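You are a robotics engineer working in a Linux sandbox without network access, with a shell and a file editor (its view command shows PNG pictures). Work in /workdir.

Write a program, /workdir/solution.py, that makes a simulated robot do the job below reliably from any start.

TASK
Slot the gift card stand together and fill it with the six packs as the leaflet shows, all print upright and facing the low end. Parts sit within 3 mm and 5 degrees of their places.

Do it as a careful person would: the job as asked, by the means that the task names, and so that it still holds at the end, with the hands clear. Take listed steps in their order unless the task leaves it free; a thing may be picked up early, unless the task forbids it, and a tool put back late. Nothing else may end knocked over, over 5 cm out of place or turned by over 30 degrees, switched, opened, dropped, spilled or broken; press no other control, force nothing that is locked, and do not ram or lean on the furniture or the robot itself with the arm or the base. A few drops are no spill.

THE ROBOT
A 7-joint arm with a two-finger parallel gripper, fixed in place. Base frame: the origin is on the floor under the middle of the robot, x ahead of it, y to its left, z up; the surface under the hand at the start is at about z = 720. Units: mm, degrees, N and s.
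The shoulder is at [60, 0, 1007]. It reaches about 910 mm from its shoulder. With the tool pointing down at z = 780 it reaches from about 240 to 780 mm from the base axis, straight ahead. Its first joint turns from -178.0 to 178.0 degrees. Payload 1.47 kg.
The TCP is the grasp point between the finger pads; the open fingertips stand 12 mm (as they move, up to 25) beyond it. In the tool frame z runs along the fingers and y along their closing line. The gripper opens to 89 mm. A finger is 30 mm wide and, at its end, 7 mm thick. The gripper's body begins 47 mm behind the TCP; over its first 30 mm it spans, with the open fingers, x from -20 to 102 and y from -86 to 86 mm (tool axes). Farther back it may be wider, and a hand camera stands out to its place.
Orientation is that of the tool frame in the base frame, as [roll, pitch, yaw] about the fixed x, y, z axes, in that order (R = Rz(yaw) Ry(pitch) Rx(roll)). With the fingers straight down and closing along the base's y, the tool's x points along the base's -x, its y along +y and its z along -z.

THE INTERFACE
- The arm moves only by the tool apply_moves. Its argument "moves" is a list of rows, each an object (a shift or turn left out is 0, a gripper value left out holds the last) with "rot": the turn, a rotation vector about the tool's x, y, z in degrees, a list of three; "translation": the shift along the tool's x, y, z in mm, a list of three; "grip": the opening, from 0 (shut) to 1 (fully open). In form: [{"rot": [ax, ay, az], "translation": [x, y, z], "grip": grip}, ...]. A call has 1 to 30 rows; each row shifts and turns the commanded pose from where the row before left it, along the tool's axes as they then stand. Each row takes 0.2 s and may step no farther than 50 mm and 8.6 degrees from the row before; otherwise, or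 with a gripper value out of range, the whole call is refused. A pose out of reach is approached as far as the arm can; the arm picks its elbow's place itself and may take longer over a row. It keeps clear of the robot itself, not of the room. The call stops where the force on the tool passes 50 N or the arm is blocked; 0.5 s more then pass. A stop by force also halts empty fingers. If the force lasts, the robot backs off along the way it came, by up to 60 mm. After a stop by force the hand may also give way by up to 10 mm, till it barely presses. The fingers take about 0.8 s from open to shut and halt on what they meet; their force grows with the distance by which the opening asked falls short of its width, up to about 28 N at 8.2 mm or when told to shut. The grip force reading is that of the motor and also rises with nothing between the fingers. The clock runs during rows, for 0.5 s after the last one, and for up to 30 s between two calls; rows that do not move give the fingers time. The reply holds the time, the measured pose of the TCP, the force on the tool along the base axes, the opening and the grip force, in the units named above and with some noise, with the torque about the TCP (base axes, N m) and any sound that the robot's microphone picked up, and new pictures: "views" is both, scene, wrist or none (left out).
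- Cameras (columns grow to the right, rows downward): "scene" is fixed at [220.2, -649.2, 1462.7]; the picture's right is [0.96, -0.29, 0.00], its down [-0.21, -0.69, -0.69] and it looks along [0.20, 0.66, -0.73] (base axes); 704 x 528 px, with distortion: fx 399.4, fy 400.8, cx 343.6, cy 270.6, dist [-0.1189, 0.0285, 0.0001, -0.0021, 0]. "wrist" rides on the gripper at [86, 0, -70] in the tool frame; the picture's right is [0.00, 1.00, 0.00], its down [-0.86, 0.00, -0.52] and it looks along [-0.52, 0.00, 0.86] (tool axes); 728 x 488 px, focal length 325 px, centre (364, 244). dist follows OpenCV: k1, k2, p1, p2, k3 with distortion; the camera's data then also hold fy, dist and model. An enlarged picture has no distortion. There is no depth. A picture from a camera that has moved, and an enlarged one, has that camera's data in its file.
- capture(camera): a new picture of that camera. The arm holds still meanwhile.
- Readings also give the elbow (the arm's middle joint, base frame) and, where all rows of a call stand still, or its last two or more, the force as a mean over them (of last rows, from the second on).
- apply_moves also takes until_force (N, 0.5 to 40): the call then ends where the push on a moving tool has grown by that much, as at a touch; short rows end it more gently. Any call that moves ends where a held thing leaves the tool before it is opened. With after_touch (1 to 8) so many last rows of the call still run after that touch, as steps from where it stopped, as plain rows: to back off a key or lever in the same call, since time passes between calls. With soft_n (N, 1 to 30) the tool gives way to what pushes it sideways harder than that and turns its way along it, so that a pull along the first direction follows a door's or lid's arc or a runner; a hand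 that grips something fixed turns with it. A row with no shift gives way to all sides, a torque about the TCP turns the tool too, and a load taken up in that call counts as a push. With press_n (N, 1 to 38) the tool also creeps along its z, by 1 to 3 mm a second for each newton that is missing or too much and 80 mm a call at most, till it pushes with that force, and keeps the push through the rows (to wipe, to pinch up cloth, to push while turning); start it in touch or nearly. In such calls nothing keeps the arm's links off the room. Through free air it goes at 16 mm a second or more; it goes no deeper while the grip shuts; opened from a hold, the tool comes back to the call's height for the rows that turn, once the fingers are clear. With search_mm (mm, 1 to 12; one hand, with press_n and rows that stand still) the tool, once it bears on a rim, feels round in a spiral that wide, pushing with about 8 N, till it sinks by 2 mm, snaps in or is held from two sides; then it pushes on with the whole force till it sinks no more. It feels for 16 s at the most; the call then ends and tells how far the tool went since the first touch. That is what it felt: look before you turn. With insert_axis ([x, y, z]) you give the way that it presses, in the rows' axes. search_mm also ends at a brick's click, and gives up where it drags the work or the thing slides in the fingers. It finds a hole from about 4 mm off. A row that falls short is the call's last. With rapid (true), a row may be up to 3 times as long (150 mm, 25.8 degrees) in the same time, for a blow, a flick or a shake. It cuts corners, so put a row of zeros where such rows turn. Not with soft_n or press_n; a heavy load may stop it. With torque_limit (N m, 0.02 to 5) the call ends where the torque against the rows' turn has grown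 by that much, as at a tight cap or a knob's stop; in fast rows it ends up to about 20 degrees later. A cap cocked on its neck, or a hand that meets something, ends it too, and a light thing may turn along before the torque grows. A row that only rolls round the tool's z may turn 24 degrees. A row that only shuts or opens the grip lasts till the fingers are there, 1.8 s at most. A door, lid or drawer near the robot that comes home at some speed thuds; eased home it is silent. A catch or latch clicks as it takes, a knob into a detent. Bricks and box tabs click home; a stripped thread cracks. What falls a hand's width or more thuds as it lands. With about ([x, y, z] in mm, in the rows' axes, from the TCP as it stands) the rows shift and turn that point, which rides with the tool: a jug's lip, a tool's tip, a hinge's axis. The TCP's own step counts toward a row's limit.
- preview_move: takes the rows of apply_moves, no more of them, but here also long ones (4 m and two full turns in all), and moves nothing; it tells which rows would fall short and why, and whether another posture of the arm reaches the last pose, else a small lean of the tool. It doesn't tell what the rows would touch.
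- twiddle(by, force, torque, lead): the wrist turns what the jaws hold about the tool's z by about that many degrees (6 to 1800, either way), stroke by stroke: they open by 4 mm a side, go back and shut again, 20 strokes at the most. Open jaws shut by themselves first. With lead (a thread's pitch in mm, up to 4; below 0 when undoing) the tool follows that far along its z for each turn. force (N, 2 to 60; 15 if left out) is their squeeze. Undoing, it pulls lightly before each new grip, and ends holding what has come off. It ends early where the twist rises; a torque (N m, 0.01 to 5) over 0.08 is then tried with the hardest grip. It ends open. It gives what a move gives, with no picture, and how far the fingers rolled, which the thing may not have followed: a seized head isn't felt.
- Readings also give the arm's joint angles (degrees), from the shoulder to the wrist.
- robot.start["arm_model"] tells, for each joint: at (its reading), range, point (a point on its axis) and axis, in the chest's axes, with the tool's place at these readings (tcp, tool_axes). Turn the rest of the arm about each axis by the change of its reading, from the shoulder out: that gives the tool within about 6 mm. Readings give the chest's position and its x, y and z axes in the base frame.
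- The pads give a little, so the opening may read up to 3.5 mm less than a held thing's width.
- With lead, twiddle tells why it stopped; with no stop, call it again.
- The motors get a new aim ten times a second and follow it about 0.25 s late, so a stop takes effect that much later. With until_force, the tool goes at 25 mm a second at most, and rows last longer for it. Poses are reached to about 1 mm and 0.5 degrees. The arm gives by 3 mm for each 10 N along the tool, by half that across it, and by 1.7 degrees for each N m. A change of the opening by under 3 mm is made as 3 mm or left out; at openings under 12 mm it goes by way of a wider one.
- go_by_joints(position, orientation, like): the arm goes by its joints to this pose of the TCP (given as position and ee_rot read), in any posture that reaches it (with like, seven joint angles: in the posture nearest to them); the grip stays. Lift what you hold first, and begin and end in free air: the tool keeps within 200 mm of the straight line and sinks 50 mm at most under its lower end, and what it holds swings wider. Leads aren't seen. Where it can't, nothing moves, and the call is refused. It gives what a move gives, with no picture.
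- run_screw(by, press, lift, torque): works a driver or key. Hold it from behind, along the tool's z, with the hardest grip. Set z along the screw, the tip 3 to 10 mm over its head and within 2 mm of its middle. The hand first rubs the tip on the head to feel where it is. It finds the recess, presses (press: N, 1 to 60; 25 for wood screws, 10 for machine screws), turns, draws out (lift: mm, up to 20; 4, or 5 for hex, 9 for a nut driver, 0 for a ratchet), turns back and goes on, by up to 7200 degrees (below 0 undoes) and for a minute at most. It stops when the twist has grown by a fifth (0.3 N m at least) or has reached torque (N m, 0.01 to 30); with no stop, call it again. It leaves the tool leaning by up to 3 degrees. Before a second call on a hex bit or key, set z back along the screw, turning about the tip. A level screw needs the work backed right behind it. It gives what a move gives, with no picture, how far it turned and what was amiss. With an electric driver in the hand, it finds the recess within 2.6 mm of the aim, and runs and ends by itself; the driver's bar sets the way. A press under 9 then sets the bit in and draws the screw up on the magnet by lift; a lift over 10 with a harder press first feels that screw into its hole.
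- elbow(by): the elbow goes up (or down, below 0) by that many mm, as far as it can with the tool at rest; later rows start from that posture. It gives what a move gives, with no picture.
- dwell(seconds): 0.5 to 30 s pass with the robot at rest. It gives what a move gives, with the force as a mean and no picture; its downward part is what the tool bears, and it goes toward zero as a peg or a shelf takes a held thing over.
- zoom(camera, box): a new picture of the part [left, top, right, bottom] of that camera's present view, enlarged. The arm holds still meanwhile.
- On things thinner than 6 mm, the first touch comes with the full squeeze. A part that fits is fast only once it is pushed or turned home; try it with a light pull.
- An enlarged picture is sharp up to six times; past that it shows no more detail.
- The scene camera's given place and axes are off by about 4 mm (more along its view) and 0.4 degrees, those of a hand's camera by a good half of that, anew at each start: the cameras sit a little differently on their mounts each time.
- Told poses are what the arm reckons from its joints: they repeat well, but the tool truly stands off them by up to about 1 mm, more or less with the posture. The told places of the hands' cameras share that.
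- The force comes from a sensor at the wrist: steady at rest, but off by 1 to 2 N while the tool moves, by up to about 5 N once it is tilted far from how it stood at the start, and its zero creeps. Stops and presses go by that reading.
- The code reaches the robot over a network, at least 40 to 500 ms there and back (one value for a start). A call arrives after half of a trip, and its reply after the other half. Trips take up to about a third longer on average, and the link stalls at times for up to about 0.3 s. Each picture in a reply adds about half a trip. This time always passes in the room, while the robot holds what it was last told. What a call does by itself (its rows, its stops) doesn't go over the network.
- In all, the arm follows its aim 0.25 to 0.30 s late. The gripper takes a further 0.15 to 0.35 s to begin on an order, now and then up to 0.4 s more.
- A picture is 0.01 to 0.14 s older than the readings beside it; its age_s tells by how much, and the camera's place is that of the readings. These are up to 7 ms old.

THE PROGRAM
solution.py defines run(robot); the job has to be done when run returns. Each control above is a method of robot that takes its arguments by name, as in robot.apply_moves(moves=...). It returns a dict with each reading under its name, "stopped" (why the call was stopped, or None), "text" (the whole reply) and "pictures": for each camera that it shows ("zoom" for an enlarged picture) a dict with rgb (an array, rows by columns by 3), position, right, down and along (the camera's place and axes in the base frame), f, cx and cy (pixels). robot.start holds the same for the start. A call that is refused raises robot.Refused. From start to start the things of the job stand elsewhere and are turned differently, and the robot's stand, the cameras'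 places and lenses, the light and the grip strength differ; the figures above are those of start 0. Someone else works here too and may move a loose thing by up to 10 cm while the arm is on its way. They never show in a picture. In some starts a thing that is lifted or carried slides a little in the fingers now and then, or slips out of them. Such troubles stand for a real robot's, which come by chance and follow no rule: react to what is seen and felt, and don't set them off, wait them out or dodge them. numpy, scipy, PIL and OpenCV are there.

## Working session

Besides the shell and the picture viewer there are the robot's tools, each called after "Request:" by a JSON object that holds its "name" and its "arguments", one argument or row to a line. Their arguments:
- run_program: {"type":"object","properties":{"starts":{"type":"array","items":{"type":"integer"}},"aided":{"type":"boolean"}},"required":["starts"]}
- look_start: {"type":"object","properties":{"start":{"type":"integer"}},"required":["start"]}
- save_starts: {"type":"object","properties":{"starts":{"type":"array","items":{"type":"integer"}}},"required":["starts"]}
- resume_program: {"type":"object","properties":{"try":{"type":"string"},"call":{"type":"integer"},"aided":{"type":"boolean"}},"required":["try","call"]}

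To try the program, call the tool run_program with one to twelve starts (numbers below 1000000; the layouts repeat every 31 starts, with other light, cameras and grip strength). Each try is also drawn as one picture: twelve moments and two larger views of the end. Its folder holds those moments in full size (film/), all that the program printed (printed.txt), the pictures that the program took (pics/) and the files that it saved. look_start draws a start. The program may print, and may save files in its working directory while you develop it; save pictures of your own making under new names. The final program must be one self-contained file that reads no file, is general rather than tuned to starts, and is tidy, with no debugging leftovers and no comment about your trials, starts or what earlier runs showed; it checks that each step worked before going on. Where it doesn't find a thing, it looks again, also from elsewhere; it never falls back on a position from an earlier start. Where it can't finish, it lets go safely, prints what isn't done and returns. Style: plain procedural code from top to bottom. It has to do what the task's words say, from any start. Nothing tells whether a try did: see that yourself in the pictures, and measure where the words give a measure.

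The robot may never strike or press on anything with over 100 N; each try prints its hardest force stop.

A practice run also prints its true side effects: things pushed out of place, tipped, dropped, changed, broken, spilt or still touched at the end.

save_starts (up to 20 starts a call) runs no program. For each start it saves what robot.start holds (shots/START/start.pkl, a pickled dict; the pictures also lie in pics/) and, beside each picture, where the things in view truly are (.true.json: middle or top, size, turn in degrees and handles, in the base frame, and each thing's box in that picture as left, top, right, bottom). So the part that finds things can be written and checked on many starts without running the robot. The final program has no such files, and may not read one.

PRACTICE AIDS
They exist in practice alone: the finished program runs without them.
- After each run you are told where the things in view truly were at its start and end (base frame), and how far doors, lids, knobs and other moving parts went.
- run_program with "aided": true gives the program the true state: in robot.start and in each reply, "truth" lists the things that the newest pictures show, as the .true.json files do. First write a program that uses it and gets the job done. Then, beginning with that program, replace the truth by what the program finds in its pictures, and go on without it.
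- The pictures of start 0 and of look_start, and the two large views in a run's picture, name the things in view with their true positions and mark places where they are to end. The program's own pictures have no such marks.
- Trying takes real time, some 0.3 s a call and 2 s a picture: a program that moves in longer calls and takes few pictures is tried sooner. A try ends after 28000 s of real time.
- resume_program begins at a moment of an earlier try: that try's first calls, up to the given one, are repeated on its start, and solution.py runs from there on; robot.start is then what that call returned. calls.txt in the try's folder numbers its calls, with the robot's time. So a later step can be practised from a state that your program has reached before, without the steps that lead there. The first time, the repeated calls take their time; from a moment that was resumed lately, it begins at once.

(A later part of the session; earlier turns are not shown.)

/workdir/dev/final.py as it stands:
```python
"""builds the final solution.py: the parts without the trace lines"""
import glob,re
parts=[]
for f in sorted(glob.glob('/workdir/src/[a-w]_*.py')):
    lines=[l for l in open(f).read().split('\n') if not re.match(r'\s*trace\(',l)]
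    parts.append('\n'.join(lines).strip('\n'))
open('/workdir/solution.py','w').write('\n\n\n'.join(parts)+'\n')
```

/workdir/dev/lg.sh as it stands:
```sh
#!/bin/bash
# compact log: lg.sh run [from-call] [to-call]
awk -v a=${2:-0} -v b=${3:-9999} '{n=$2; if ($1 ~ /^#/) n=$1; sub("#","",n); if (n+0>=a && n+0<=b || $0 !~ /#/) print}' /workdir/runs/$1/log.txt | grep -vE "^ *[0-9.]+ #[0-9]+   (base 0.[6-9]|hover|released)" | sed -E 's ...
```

Request:
{"name": "run_program", "arguments": {
  "starts": [134,122,95,110,126,131]
}}

```text
start 134: the program ran to its end; ended at 756 s after 389 calls; force stops 0; side effects: none; picture: runs/040_start134/film.png
truly, at the start (base frame, mm): stepped side panel middle [654.0, 152.0, 789.0], turned -45.0 degrees; stepped side panel middle [687.0, 120.0, 789.0], turned -45.0 degrees; low front panel middle [719.0, 87.0, 747.0], turned -135.0 degrees; divider panel middle [752.0, 54.0, 761.0], turned -135.0 degrees; divider panel middle [784.0, 22.0, 761.0], turned -135.0 degrees; tall header panel middle [817.0, -11.0, 805.0], turned -135.0 degrees; gift card pack middle [491.0, 391.0, 771.0], turned -128.0 degrees; gift card pack middle [614.0, 414.0, 771.0], turned -47.0 degrees; gift card pack middle [337.0, 349.0, 771.0], turned -122.0 degrees; gift card pack middle [420.0, 612.0, 771.0], turned -134.0 degrees; gift card pack middle [399.0, 337.0, 771.0], turned -143.0 degrees; gift card pack middle [542.0, 532.0, 771.0], turned 91.0 degrees; stepped stand base middle [590.0, 272.0, 771.0], turned -45.0 degrees; card stand kit board middle [590.0, 272.0, 732.0], turned -45.0 degrees
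truly, at the end (base frame, mm): stepped side panel middle [541.0, 320.0, 797.0], turned -44.0 degrees; stepped side panel middle [647.0, 217.0, 797.0], turned -44.0 degrees; low front panel middle [566.0, 241.0, 763.0], turned -44.0 degrees; divider panel middle [585.0, 260.0, 777.0], turned 136.0 degrees; divider panel middle [603.0, 278.0, 805.0], turned 136.0 degrees; tall header panel middle [622.0, 295.0, 877.0], turned -44.0 degrees; gift card pack middle [491.0, 391.0, 771.0], turned -128.0 degrees; gift card pack middle [615.0, 414.0, 771.0], turned -47.0 degrees; gift card pack middle [337.0, 349.0, 771.0], turned -122.0 degrees; gift card pack middle [420.0, 612.0, 771.0], turned -134.0 degrees; gift card pack middle [399.0, 337.0, 771.0], turned -143.0 degrees; gift card pack middle [542.0, 532.0, 771.0], turned 91.0 degrees; stepped stand base middle [593.0, 270.0, 771.0], turned -44.0 degrees; card stand kit board middle [590.0, 272.0, 732.0], turned -45.0 degrees
Not in place: purple, teal, orange, green, red, blue
real 797 {'apply_moves': 496, 'go_by_joints': 120, 'zoom': 100}

start 122: the program ran to its end; ended at 694 s after 351 calls; force stops 0; side effects: none; picture: runs/040_start122/film.png
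truly, at the start (base frame, mm): stepped side panel middle [619.0, 117.0, 789.0], turned -45.0 degrees; stepped side panel middle [651.0, 84.0, 789.0], turned -45.0 degrees; low front panel middle [684.0, 51.0, 747.0], turned -135.0 degrees; divider panel middle [716.0, 19.0, 761.0], turned -135.0 degrees; divider panel middle [749.0, -14.0, 761.0], turned -135.0 degrees; tall header panel middle [781.0, -46.0, 805.0], turned -135.0 degrees; gift card pack middle [430.0, 379.0, 771.0], turned 11.0 degrees; gift card pack middle [577.0, 490.0, 762.0], turned 96.0 degrees; gift card pack middle [253.0, 397.0, 771.0], turned 133.0 degrees; gift card pack middle [420.0, 510.0, 771.0], turned 115.0 degrees; gift card pack middle [393.0, 331.0, 771.0], turned -33.0 degrees; gift card pack middle [490.0, 435.0, 771.0], turned 120.0 degrees; stepped stand base middle [555.0, 237.0, 771.0], turned -45.0 degrees; card stand kit board middle [555.0, 237.0, 732.0], turned -45.0 degrees
truly, at the end (base frame, mm): stepped side panel middle [503.0, 289.0, 797.0], turned -46.0 degrees; stepped side panel middle [608.0, 185.0, 797.0], turned -45.0 degrees; low front panel middle [528.0, 210.0, 763.0], turned -45.0 degrees; divider panel middle [546.0, 228.0, 777.0], turned -45.0 degrees; divider panel middle [564.0, 246.0, 805.0], turned 135.0 degrees; tall header panel middle [582.0, 263.0, 877.0], turned -45.0 degrees; gift card pack middle [430.0, 379.0, 771.0], turned 11.0 degrees; gift card pack middle [577.0, 490.0, 762.0], turned 96.0 degrees; gift card pack middle [253.0, 397.0, 771.0], turned 133.0 degrees; gift card pack middle [420.0, 510.0, 771.0], turned 115.0 degrees; gift card pack middle [393.0, 331.0, 771.0], turned -33.0 degrees; gift card pack middle [490.0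, 435.0, 771.0], turned 120.0 degrees; stepped stand base middle [555.0, 237.0, 771.0], turned -45.0 degrees; card stand kit board middle [555.0, 237.0, 732.0], turned -45.0 degrees
Not in place: purple, teal, orange, green, red, blue
real 695 {'apply_moves': 376, 'go_by_joints': 137, 'zoom': 94}

start 95: the program ran to its end; ended at 423 s after 210 calls; force stops 0; side effects: none; picture: runs/040_start95/film.png
truly, at the start (base frame, mm): stepped side panel middle [513.0, 223.0, 789.0], turned -45.0 degrees; stepped side panel middle [545.0, 190.0, 789.0], turned -45.0 degrees; low front panel middle [578.0, 158.0, 747.0], turned -135.0 degrees; divider panel middle [610.0, 125.0, 761.0], turned -135.0 degrees; divider panel middle [643.0, 92.0, 761.0], turned -135.0 degrees; tall header panel middle [675.0, 60.0, 805.0], turned -135.0 degrees; gift card pack middle [387.0, 539.0, 771.0], turned 47.0 degrees; gift card pack middle [328.0, 672.0, 771.0], turned 147.0 degrees; gift card pack middle [110.0, 488.0, 771.0], turned 0.0 degrees; gift card pack middle [402.0, 661.0, 762.0], turned -41.0 degrees; gift card pack middle [264.0, 371.0, 771.0], turned 60.0 degrees; gift card pack middle [269.0, 573.0, 771.0], turned -21.0 degrees; stepped stand base middle [449.0, 343.0, 771.0], turned -45.0 degrees; card stand kit board middle [449.0, 343.0, 732.0], turned -45.0 degrees
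truly, at the end (base frame, mm): stepped side panel middle [397.0, 395.0, 797.0], turned -45.0 degrees; stepped side panel middle [501.0, 290.0, 797.0], turned -45.0 degrees; low front panel middle [578.0, 158.0, 747.0], turned -135.0 degrees; divider panel middle [610.0, 125.0, 761.0], turned -135.0 degrees; divider panel middle [643.0, 92.0, 761.0], turned -135.0 degrees; tall header panel middle [552.0, 457.0, 731.0], turned -36.0 degrees; gift card pack middle [387.0, 539.0, 771.0], turned 47.0 degrees; gift card pack middle [328.0, 672.0, 771.0], turned 147.0 degrees; gift card pack middle [110.0, 488.0, 771.0], turned 0.0 degrees; gift card pack middle [402.0, 661.0, 762.0], turned -41.0 degrees; gift card pack middle [264.0, 371.0, 771.0], turned 60.0 degrees; gift card pack middle [269.0, 573.0, 771.0], turned -21.0 degrees; stepped stand base middle [449.0, 343.0, 771.0], turned -45.0 degrees; card stand kit board middle [449.0, 343.0, 732.0], turned -45.0 degrees
Not in place: header, back divider, front divider, front, purple, teal, orange, green, red, blue
real 479 {'apply_moves': 193, 'go_by_joints': 113, 'zoom': 57}

start 110: the program ran to its end; ended at 473 s after 298 calls; force stops 0; side effects: none; picture: runs/040_start110/film.png
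truly, at the start (base frame, mm): stepped side panel middle [513.0, 223.0, 789.0], turned -45.0 degrees; stepped side panel middle [545.0, 190.0, 789.0], turned -45.0 degrees; low front panel middle [578.0, 158.0, 747.0], turned -135.0 degrees; divider panel middle [610.0, 125.0, 761.0], turned -135.0 degrees; divider panel middle [643.0, 92.0, 761.0], turned -135.0 degrees; tall header panel middle [675.0, 60.0, 805.0], turned -135.0 degrees; gift card pack middle [413.0, 614.0, 762.0], turned 145.0 degrees; gift card pack middle [555.0, 467.0, 762.0], turned 132.0 degrees; gift card pack middle [143.0, 626.0, 733.0], turned 166.0 degrees; gift card pack middle [205.0, 656.0, 767.0], turned 126.0 degrees; gift card pack middle [183.0, 494.0, 771.0], turned -12.0 degrees; gift card pack middle [405.0, 503.0, 771.0], turned 153.0 degrees
truly, at the end (base frame, mm): stepped side panel middle [397.0, 395.0, 797.0], turned -44.0 degrees; stepped side panel middle [502.0, 291.0, 797.0], turned -44.0 degrees; low front panel middle [423.0, 315.0, 763.0], turned -45.0 degrees; divider panel middle [439.0, 334.0, 777.0], turned -45.0 degrees; divider panel middle [457.0, 352.0, 805.0], turned -45.0 degrees; tall header panel middle [476.0, 371.0, 877.0], turned -45.0 degrees; gift card pack middle [413.0, 614.0, 762.0], turned 145.0 degrees; gift card pack middle [555.0, 467.0, 762.0], turned 132.0 degrees; gift card pack middle [143.0, 626.0, 729.0], turned 166.0 degrees; gift card pack middle [205.0, 657.0, 767.0], turned 126.0 degrees; gift card pack middle [183.0, 494.0, 771.0], turned -12.0 degrees; gift card pack middle [405.0, 503.0, 771.0], turned 153.0 degrees; stepped stand base middle [449.0, 343.0, 771.0], turned -45.0 degrees; card stand kit board middle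 [449.0, 343.0, 732.0], turned -45.0 degrees
Not in place: purple, teal, orange, green, red, blue
real 557 {'apply_moves': 345, 'go_by_joints': 79, 'zoom': 63}

start 126: the program ran to its end; ended at 592 s after 315 calls; force stops 0; side effects: none; picture: runs/040_start126/film.png
truly, at the start (base frame, mm): stepped side panel middle [513.0, 223.0, 789.0], turned -45.0 degrees; stepped side panel middle [545.0, 190.0, 789.0], turned -45.0 degrees; low front panel middle [578.0, 158.0, 747.0], turned -135.0 degrees; divider panel middle [610.0, 125.0, 761.0], turned -135.0 degrees; divider panel middle [643.0, 93.0, 761.0], turned -135.0 degrees; tall header panel middle [675.0, 60.0, 805.0], turned -135.0 degrees; gift card pack middle [387.0, 540.0, 771.0], turned 47.0 degrees; gift card pack middle [327.0, 672.0, 771.0], turned 147.0 degrees; gift card pack middle [110.0, 488.0, 771.0], turned 0.0 degrees; gift card pack middle [402.0, 661.0, 762.0], turned -41.0 degrees; gift card pack middle [264.0, 371.0, 771.0], turned 60.0 degrees; gift card pack middle [269.0, 573.0, 771.0], turned -21.0 degrees; stepped stand base middle [449.0, 343.0, 771.0], turned -45.0 degrees; card stand kit board middle [449.0, 343.0, 732.0], turned -45.0 degrees
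truly, at the end (base frame, mm): stepped side panel middle [398.0, 396.0, 797.0], turned -45.0 degrees; stepped side panel middle [503.0, 291.0, 797.0], turned -45.0 degrees; low front panel middle [423.0, 316.0, 763.0], turned -45.0 degrees; divider panel middle [441.0, 334.0, 777.0], turned -45.0 degrees; divider panel middle [459.0, 352.0, 805.0], turned -45.0 degrees; tall header panel middle [478.0, 371.0, 877.0], turned -46.0 degrees; gift card pack middle [387.0, 540.0, 771.0], turned 47.0 degrees; gift card pack middle [327.0, 673.0, 771.0], turned 147.0 degrees; gift card pack middle [110.0, 488.0, 771.0], turned 0.0 degrees; gift card pack middle [402.0, 661.0, 762.0], turned -41.0 degrees; gift card pack middle [264.0, 371.0, 771.0], turned 60.0 degrees; gift card pack middle [269.0, 573.0, 771.0], turned -21.0 degrees; stepped stand base middle [449.0, 343.0, 771.0], turned -45.0 degrees; card stand kit board middle [449.0, 343.0, 732.0], turned -45.0 degrees
Not in place: purple, teal, orange, green, red, blue
real 656 {'apply_moves': 407, 'go_by_joints': 98, 'zoom': 75}

start 131: the program ran to its end; ended at 498 s after 279 calls; force stops 0; side effects: none; picture: runs/040_start131/film.png
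truly, at the start (base frame, mm): stepped side panel middle [470.0, -205.0, 789.0], turned -90.0 degrees; stepped side panel middle [470.0, -251.0, 789.0], turned -90.0 degrees; low front panel middle [470.0, -297.0, 747.0], turned -180.0 degrees; divider panel middle [470.0, -343.0, 761.0], turned -180.0 degrees; divider panel middle [470.0, -389.0, 761.0], turned -180.0 degrees; tall header panel middle [470.0, -435.0, 805.0], turned -180.0 degrees; gift card pack middle [530.0, 212.0, 771.0], turned 116.0 degrees; gift card pack middle [622.0, 83.0, 771.0], turned 98.0 degrees; gift card pack middle [418.0, 250.0, 771.0], turned -177.0 degrees; gift card pack middle [639.0, -15.0, 771.0], turned 11.0 degrees; gift card pack middle [456.0, 71.0, 771.0], turned 41.0 degrees; gift card pack middle [720.0, 211.0, 729.0], turned 59.0 degrees
truly, at the end (base frame, mm): stepped side panel middle [510.0, -1.0, 797.0], turned -90.0 degrees; stepped side panel middle [510.0, -149.0, 797.0], turned -90.0 degrees; low front panel middle [471.0, -75.0, 763.0], turned -90.0 degrees; divider panel middle [497.0, -76.0, 777.0], turned -90.0 degrees; divider panel middle [523.0, -76.0, 805.0], turned -90.0 degrees; tall header panel middle [549.0, -76.0, 877.0], turned -90.0 degrees; gift card pack middle [530.0, 212.0, 771.0], turned 116.0 degrees; gift card pack middle [622.0, 83.0, 771.0], turned 98.0 degrees; gift card pack middle [418.0, 250.0, 771.0], turned -177.0 degrees; gift card pack middle [639.0, -15.0, 771.0], turned 11.0 degrees; gift card pack middle [456.0, 71.0, 771.0], turned 41.0 degrees; gift card pack middle [389.0, 165.0, 771.0], turned -120.0 degrees; stepped stand base middle [510.0, -75.0, 771.0], turned -90.0 degrees; card stand kit board middle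 [510.0, -75.0, 732.0], turned -90.0 degrees
Not in place: purple, teal, orange, green, red, blue
real 547 {'apply_moves': 335, 'go_by_joints': 81, 'zoom': 66}
```

```bash
cd /workdir; W=190 bash dev/lg.sh 040_start95 70 220 | head -90
```

```text
 139.9 #73 placed left side 0.58 [0,-0.2,0] [0,-0.1,0.1]
 139.9 #73 PART right side w4 z[0,0,-1] cam[-1,0,0] plumb0
 145.5 #77 standoff 0.83 [0.5,-1,-0.1] [-0.1,0,-0.2]
 153.1 #80 gripped 3.90 25.10
 159.6 #87 hold 0.72 [0.1,-0.3,0.2] [-0.1,-0.1,0.4]
 164.6 #91 hold 0.75 [0.4,0.1,0] [0,0.1,0]
 172.7 #93 corner 0 e[0,-3.4,1.5] r[0.2,0.1,-0.1] F[-0.3,0.3,-0.2] T[-0.03,-0.04,0.01] w3.9 
 #94 touch r11
 175.7 #94 end e[0.3,0.8,2.3] r[-0.1,0.1,-0.1] F[-0.1,0.1,-0.4] T[-0.08,-0.01,0] w3.9 STOP
 178.5 #95 down e[0,0,0.8] r[-0.1,0,0] F[-0.1,1.8,-0.3] T[0.07,-0.01,0] w3.9 
 178.5 #98 hold 0.76 [-0.3,-0.3,-0.1] [0,0,-0.1]
 178.5 #98 above 0.79 0.75
 190.7 #104 placed left side 0.58 [-0.1,-0.2,0] [-0.1,-0.1,0]
 190.7 #104 placed right side 0.61 [-0.3,0,0] [-0.2,-0.1,0]
 190.7 #104 PART header w4 z[-0.26,0,-0.97] cam[1,0,-0.3] plumb15
 196.4 #108 standoff 0.80 [1.1,0.2,-0.1] [-0.1,0,-0.1]
 204.1 #111 gripped 3.90 24.60
 213.7 #118 rim 111 [0.85 1.08 -0.55] 0.79
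 213.7 #118 rim 113 [0.13 0.88 1.28] 0.81
 218.0 #122 rim 107 [0.07 -1.99 -1.9] 0.75
 218.0 #122 rim 113 [0.91 1.44 2.4] 0.80
 218.0 #122 placed left side 0.55 [0,-0.1,-0.1] [0,-0.1,0.1]
 218.0 #122 placed right side 0.55 [-0.5,0.1,-0.1] [-0.3,0,0]
 #126 touch r5
 230.8 #126 TEST on block header e[-0.7,-2.2,18.5] r[0,0.3,0.2] F[-0.3,0.3,1.3] T[-0.06,0.16,0.03] w3.9 STOP
 #128 apply_moves: heard: thud
 241.5 #133 placed header 0.35 [1.8,-0.5,11.2] [0,1.5,0.3]
 241.5 #133 placed left side 0.59 [0.1,-0.3,0.1] [-0.2,0,0]
 241.5 #133 placed right side 0.63 [-0.1,0,0.2] [-0.2,0,0]
 249.5 #136 placed header 0.31 [5.7,0.1,10.8] [0,1,0.3]
 249.5 #136 placed left side 0.61 [0.1,0,0.1] [0,0,0.1]
 249.5 #136 placed right side 0.61 [0,-0.2,0.2] [-0.1,0,0.1]
 294.9 #164 found header [0.12,0.2,0.16,0.2,0.18,0.18,0.35] [-23.9,237.9,-8.3] [93.9,9.4,6.7]
 294.9 #164 print blue [nan nan 0 0] 0 False
 354.1 #190 found header [0.14,0.14,0.13,0.13,0.1,0.16,0.22] [2.4,90,-24.9] [-83.9,-5.5,9.9]
 354.1 #190 print blue [nan nan 0 0] 0 False
 411.7 #209 found header [0.08,0.25,0.17,0.17,0.42] [3.8,79.9,3.2] [-90.4,-6.7,7.8]
 411.7 #209 print blue [nan nan 0 0] 0 False
 411.7 #209 PART header None
```

View /workdir/runs/040_start95/film.png

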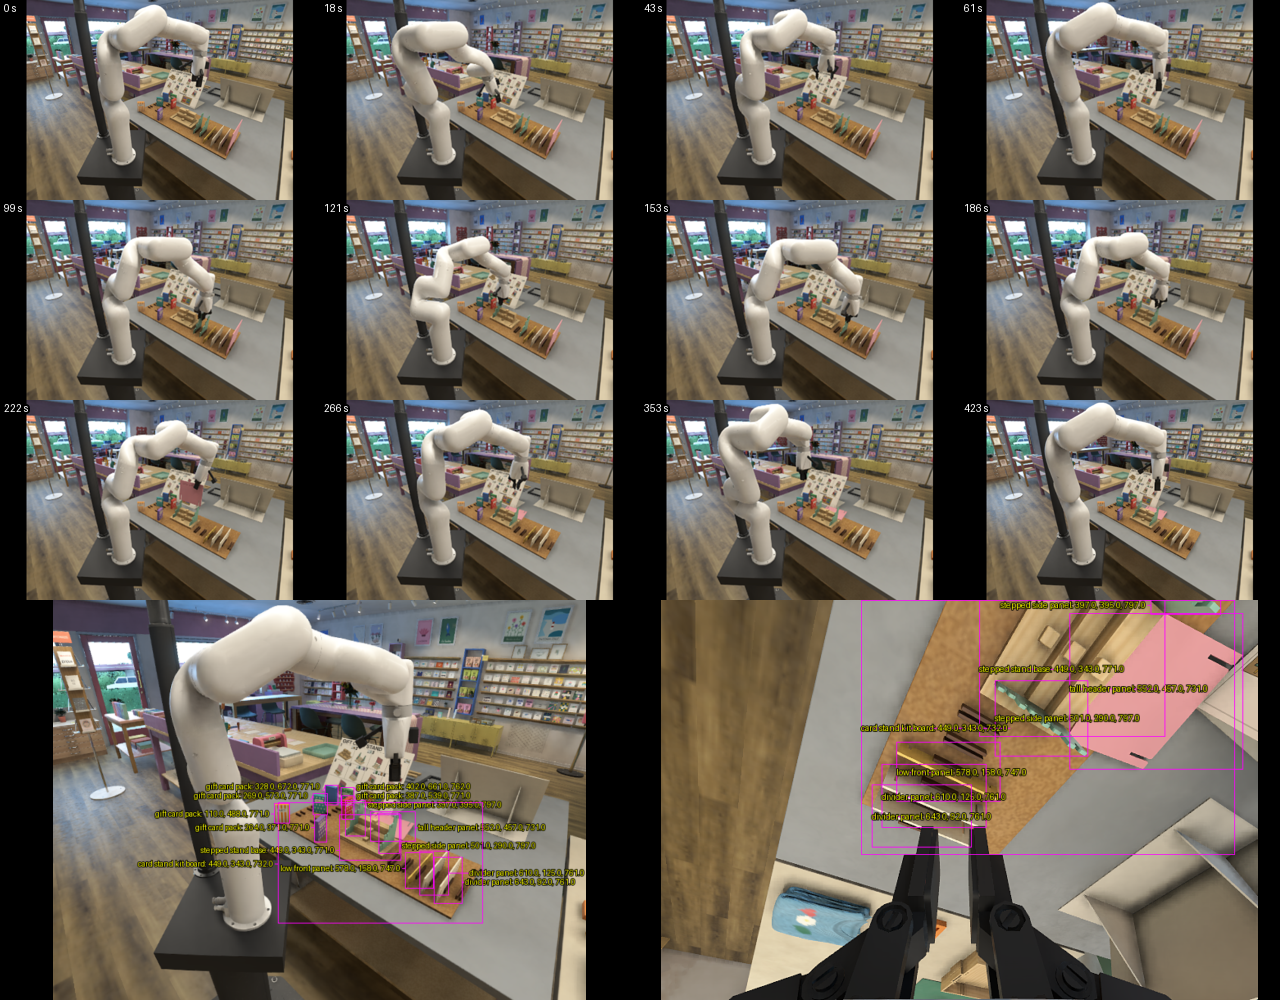

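```bash
cd /workdir; for s in 134 122 110 126 131; do echo == $s; W=170 bash dev/lg.sh 040_start$s | grep -E "TEST|above|past block|PART|LOST|REGRIP|thud|found|NUDGE|FAILED" | grep -v "side w4" | cut -c1-130; done
```

```text
== 134
 68.5 #42 found purple 0.79 [-181,-89.3,42.6] [-0.1,0,-98.6]
 68.5 #42 found teal 0.81 [-217.6,149.8,41.8] [0.2,-0.3,135.8]
 68.5 #42 found orange 0.78 [-233.8,-124,42.5] [-0.1,-0.2,102.6]
 68.5 #42 found green 0.74 [-361,121.3,41.3] [-0.1,0.3,-89.1]
 68.5 #42 found red 0.73 [-153.6,14.9,42.2] [-0.1,-0.3,96.3]
 68.5 #42 found blue 0.75 [-82.8,117.3,42.5] [-0.1,-0.4,178.7]
 132.2 #67 above 0.02 -0.00
 188.6 #98 above 0.97 0.93
 202.1 #104 PART header w4 z[-0.19,0,-0.98] cam[1,0,-0.2] plumb11
 247.5 #127 TEST on block header e[-0.4,-2.2,15.9] r[0.2,-0.1,0.2] F[-0.5,-0.1,0.1] T[0.04,-0.11,-0.03] w4.0 STOP
 315.8 #165 found header [0.1,0.22,0.4,0.79,0.77,0.78] [-3.8,38,79.6] [0,-6.1,-1.2]
 315.8 #165 PART left side None
 315.8 #165 PART right side None
 315.8 #165 PART header w4 z[0.26,0,-0.97] cam[-1,0,-0.3] plumb21
 373.5 #196 above 0.80 0.65
 388.0 #203 PART back divider w4 z[-0.9,0,-0.44] cam[-0.4,0,0.9] plumb64
 432.7 #225 TEST BIAS back divider
 446.2 #232 above 18.36 17.59
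 467.4 #243 above 1.55 1.40
 482.6 #250 PART header w4 z[0.26,0,-0.97] cam[-1,0,-0.3] plumb15
 482.6 #250 NUDGE header [1.37 -1.82 -0.4]
 515.1 #266 PART front divider w4 z[-0.64,0,-0.77] cam[-0.8,0,0.6] plumb40
 567.0 #290 TEST on block front divider e[-0.1,-2.1,12.1] r[0.1,0,-0.2] F[-0.6,1.8,1.4] T[-0.1,0.07,-0.05] w4.0 
 587.9 #300 PART header w4 z[0.26,0,-0.97] cam[-1,0,-0.3] plumb15
 587.9 #300 NUDGE header [2.51 -0.42 0.25]
 619.6 #317 PART header w4 z[0.26,0,-0.97] cam[-1,0,-0.3] plumb15
 619.6 #317 NUDGE header [-0.4 0.39 2.68]
 651.9 #334 PART front w4 z[-0.5,0,-0.87] cam[-0.9,0,0.5] plumb30
 684.4 #354 TEST BIAS front
 709.1 #365 past block -1.30 e[-3.4,-1.1,12] r[0.2,0.2,-0.3] F[-0.8,-0.2,-0.8] T[-0.04,-0.03,0.03] w4.0 STOP
 713.0 #367 past block -2.60 e[-3,-2.3,12] r[0.2,0.2,0.2] F[-1.1,0,-0.6] T[-0.04,-0.06,0] w4.0 STOP
 723.8 #372 past block -1.30 e[5.5,-0.9,1.3] r[0.1,0.7,-0.1] F[-4.5,0.1,-0.2] T[-0.04,0.18,0.08] w4.0 
 723.8 #375 above 13.83 8.05
== 122
 65.5 #39 found purple 0.77 [-181.4,-47.4,41.5] [-1.6,-0.2,-167.5]
 65.5 #39 found teal 0.85 [-185.5,94.9,42] [0.3,-0.1,-15.4]
 65.5 #39 found orange 0.81 [-326.4,-99.9,42.5] [0.2,0.1,178.2]
 65.5 #39 found green 0.69 [-288.5,98.6,41.9] [-0.1,-0.1,160]
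 65.5 #39 found red 0.71 [-188.6,12.6,42.1] [-0.2,-0.1,-123.6]
 65.5 #39 found blue 0.77 [-163.4,195.8,33] [0.1,-0.2,140.7]
 131.6 #64 above 0.69 0.38
 197.9 #101 above 1.07 0.73
 211.1 #107 PART header w4 z[-0.26,0,-0.97] cam[1,0,-0.3] plumb15
 255.9 #130 TEST on block header e[1,-2.5,14.2] r[0.5,0.2,-0.1] F[0,-0.1,-0.6] T[0.06,-0.02,-0.02] w4.1 STOP
 267.5 #137 PART back divider w4 z[-0.87,0,-0.5] cam[-0.5,0,0.9] plumb60
 309.2 #158 TEST BIAS back divider
 322.1 #165 above 16.98 16.25
 342.6 #176 above 0.30 -0.23
 365.9 #186 PART header w4 z[-0.26,0,-0.97] cam[1,0,-0.3] plumb15
 365.9 #186 NUDGE header [3.19 -1.54 0.76]
 399.7 #203 PART header w4 z[-0.26,0,-0.97] cam[1,0,-0.3] plumb15
 399.7 #203 NUDGE header [0.95 -0.6 2.24]
 463.3 #238 found header [0.18,0.2,0.61,0.8,0.68,0.8] [0.1,42.6,72] [3.6,0,0.3]
 478.3 #241 PART header w4 z[-0.26,0,-0.97] cam[1,0,-0.3] plumb15
 478.3 #241 NUDGE header [-0.15 0.02 2.37]
 543.2 #276 found header [0.17,0.18,0.63,0.82,0.71,0.82] [-0.1,42.5,71.6] [3.5,0.1,0.2]
 557.3 #279 PART front divider w4 z[-0.69,0,-0.72] cam[-0.7,0,0.7] plumb44
 603.4 #303 TEST on block front divider e[-0.3,-3.1,10.4] r[-0.3,-0.1,-0.1] F[-0.2,0.2,-0.6] T[0.11,0.02,-0.12] w4.1 
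 625.6 #314 PART front w4 z[-0.74,0,-0.67] cam[-0.7,0,0.7] plumb48
 661.7 #334 TEST BIAS front
 672.0 #340 above 1.08 0.82
== 110
 55.4 #41 found purple 0.67 [-295.4,-83.2,39.8] [-0.1,-0.4,33.7]
 55.4 #41 found teal 0.83 [-145.3,82.5,40.5] [-0.2,0.2,-160.3]
 55.4 #41 found orange 0.83 [-415.9,-17.7,4.1] [89.7,17.5,31.6]
 55.4 #41 found green 0.79 [-393.7,47,39] [-16.2,-1.5,170.4]
 55.4 #41 found red 0.81 [-218.1,166.4,32.2] [-0.6,1.3,-169.5]
 55.4 #41 found blue 0.81 [-14.3,162.9,32.5] [1.4,1,0.1]
 112.6 #66 above 0.44 0.39
 158.8 #98 above 0.68 0.46
 169.6 #104 PART header w4 z[-0.26,0,-0.97] cam[1,0,-0.3] plumb15
 203.4 #126 TEST on block header e[-0.3,-2.6,17.2] r[-0.2,0.5,0] F[0,0.3,0.1] T[-0.03,0.04,0] w4.1 STOP
 221.4 #136 PART header w4 z[-0.26,0,-0.97] cam[1,0,-0.3] plumb20
 266.7 #169 above 1.97 1.85
 277.7 #176 PART back divider w4 z[-0.9,0,-0.44] cam[-0.4,0,0.9] plumb64
 309.9 #196 TEST BIAS back divider
 322.0 #203 above 1.70 1.50
 334.4 #210 PART front divider w4 z[-0.9,0,-0.44] cam[-0.4,0,0.9] plumb64
 374.7 #235 TEST on block front divider e[0.4,-1.9,14.9] r[-0.1,-0.1,0] F[1.4,-0.1,-0.6] T[-0.01,-0.01,-0.03] w4.1 STOP
 385.1 #242 PART header w4 z[-0.26,0,-0.97] cam[1,0,-0.3] plumb15
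 385.1 #242 NUDGE header [0.77 -2.17 0.51]
 412.8 #259 PART front w4 z[-0.9,0,-0.44] cam[-0.4,0,0.9] plumb64
 443.6 #279 TEST BIAS front
 456.2 #288 above 1.64 1.03
== 126
 63.4 #41 found purple 0.83 [-151.3,-110.7,42.2] [-0.2,0.2,104.9]
 63.4 #41 found teal 0.69 [-289.7,35.3,43] [-0.2,0.2,-155.9]
 63.4 #41 found orange 0.78 [-341.5,-136.6,42.8] [-0.1,-0.3,43.9]
 63.4 #41 found green 0.63 [-257.4,192.8,32.8] [0.5,0.1,3.5]
 63.4 #41 found red 0.73 [-182.6,95.8,41.8] [0.3,-0.2,92.5]
 63.4 #41 found blue 0.78 [-318.4,147.8,42.3] [-0.5,0.8,-168.9]
 139.3 #70 above 1.13 0.76
 209.6 #105 above 1.43 0.94
 221.5 #111 PART header w4 z[-0.26,0,-0.97] cam[1,0,-0.3] plumb15
 262.3 #133 TEST on block header e[0.1,-1.9,13.8] r[-0.1,-0.3,-0.3] F[-0.1,-0.6,-0.5] T[0.12,-0.03,-0.04] w4.1 STOP
 273.5 #140 PART back divider w4 z[-0.9,0,-0.44] cam[-0.4,0,0.9] plumb64
 307.4 #160 TEST BIAS back divider
 324.2 #166 past block 1.30 e[-0.2,1.1,0.4] r[0.4,-0.1,-0.1] F[0.1,-1.3,0.7] T[0.09,-0.13,-0.22] w4.1 
 324.2 #169 above 0.38 0.24
 338.1 #176 PART header w4 z[-0.26,0,-0.97] cam[1,0,-0.3] plumb15
 338.1 #176 NUDGE header [1.41 -1.87 0.03]
 369.9 #193 PART front divider w4 z[-0.9,0,-0.44] cam[-0.4,0,0.9] plumb64
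 417.3 #217 TEST on block front divider e[0.1,-2.9,15.6] r[-0.2,0.1,0.2] F[2.3,-1.7,1.4] T[0.08,-0.06,-0.18] w4.1 STOP
 437.7 #227 PART header w4 z[-0.26,0,-0.97] cam[1,0,-0.3] plumb15
 437.7 #227 NUDGE header [3.3 -1.28 -1.17]
 467.2 #244 PART front divider w4 z[0.9,0,-0.44] cam[0.4,0,0.9] plumb64
 509.1 #269 above 2.59 2.19
 523.2 #276 PART front w4 z[-0.9,0,-0.44] cam[-0.4,0,0.9] plumb64
 557.6 #296 TEST BIAS front
 572.4 #305 above 1.84 1.44
== 131
 64.7 #41 found purple 0.81 [-146.2,-53.3,42.3] [-0.1,0.2,-48.7]
 64.7 #41 found teal 0.82 [-286.1,211.6,-1.7] [87.2,-24,-24]
 64.7 #41 found orange 0.83 [-325.3,-91.2,41.7] [0.1,0.1,92.6]
 64.7 #41 found green 0.76 [-59.7,129.9,41.5] [0,0.1,-79.3]
 64.7 #41 found red 0.75 [-287.4,20.9,41.8] [0.2,0.3,25]
 64.7 #41 found blue 0.83 [-158.1,113.2,41.3] [0,0.7,-171.9]
 167.3 #86 above 0.76 0.46
 221.4 #118 above 0.19 0.13
 233.4 #124 PART header w4 z[-0.26,0,-0.97] cam[1,0,-0.3] plumb15
 258.8 #142 TEST BIAS header
 280.9 #157 above 6.29 4.22
 293.5 #163 PART header w4 z[-0.26,0,-0.97] cam[1,0,-0.3] plumb15
 293.5 #163 NUDGE header [0.2 -2.43 -0.43]
 319.7 #178 PART back divider w4 z[-0.9,0,-0.44] cam[-0.4,0,0.9] plumb64
 367.1 #202 TEST on block back divider e[-1.1,-2.2,14.5] r[-0.1,-0.2,-0.2] F[-2.1,2.2,-0.3] T[0.01,0.06,0.07] w4.0 STOP
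 380.3 #209 PART front divider w4 z[-0.9,0,-0.44] cam[-0.4,0,0.9] plumb64
 412.3 #230 TEST BIAS front divider
 425.6 #237 above 0.59 0.44
 439.0 #244 PART front w4 z[-0.9,0,-0.44] cam[-0.4,0,0.9] plumb64
 481.4 #269 TEST on block front e[-0.2,2.2,18.4] r[0,-0.1,0.2] F[-2.3,0.1,-2.2] T[0.01,0.07,0.07] w4.0 STOP
```

```bash
cd /workdir; python3 dev/final.py; python3 dev/lint.py; python3 -m py_compile solution.py; awk 'length>120' solution.py; cp solution.py dev/solution_041.py; diff dev/solution_039.py solution.py
```

```text
unused top ['run']
attrs never read set()
1231c1231
<         locate(item, views, sideways, np.zeros(6))
---
>         locate(item, views, (0, 2, 0, 0, 0, 1), np.zeros(6))
1632c1632
<             if abs(height() - SPACER) < 3.5 and not slipped():
---
>             if 4 < height() < SPACER + 3.5 and not slipped():
1645c1645
<     for offset in ((0, 0), (0, 0), (1.5, -1.2), (-1.5, 1.2)):
---
>     for offset in ((0, 0), (0, 0), (-1.5, 1.2), (1.5, -1.2)):
1655,1656c1655,1656
<         above = (apply(item.pose, corners_of(item)) - apply(base.pose @ local, corners_of(item)))[:, 2].max()
<         if above < (5.5 if item.kind == "side" else 8.5):
---
>         above = (apply(item.pose, corners_of(item)) - apply(base.pose @ local, corners_of(item)))[:, 2]
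>         if above.mean() < 8.5 and above.max() < {"side": 5.5, "header": 8.5, "pack": 8.5}.get(item.kind, 15):
```

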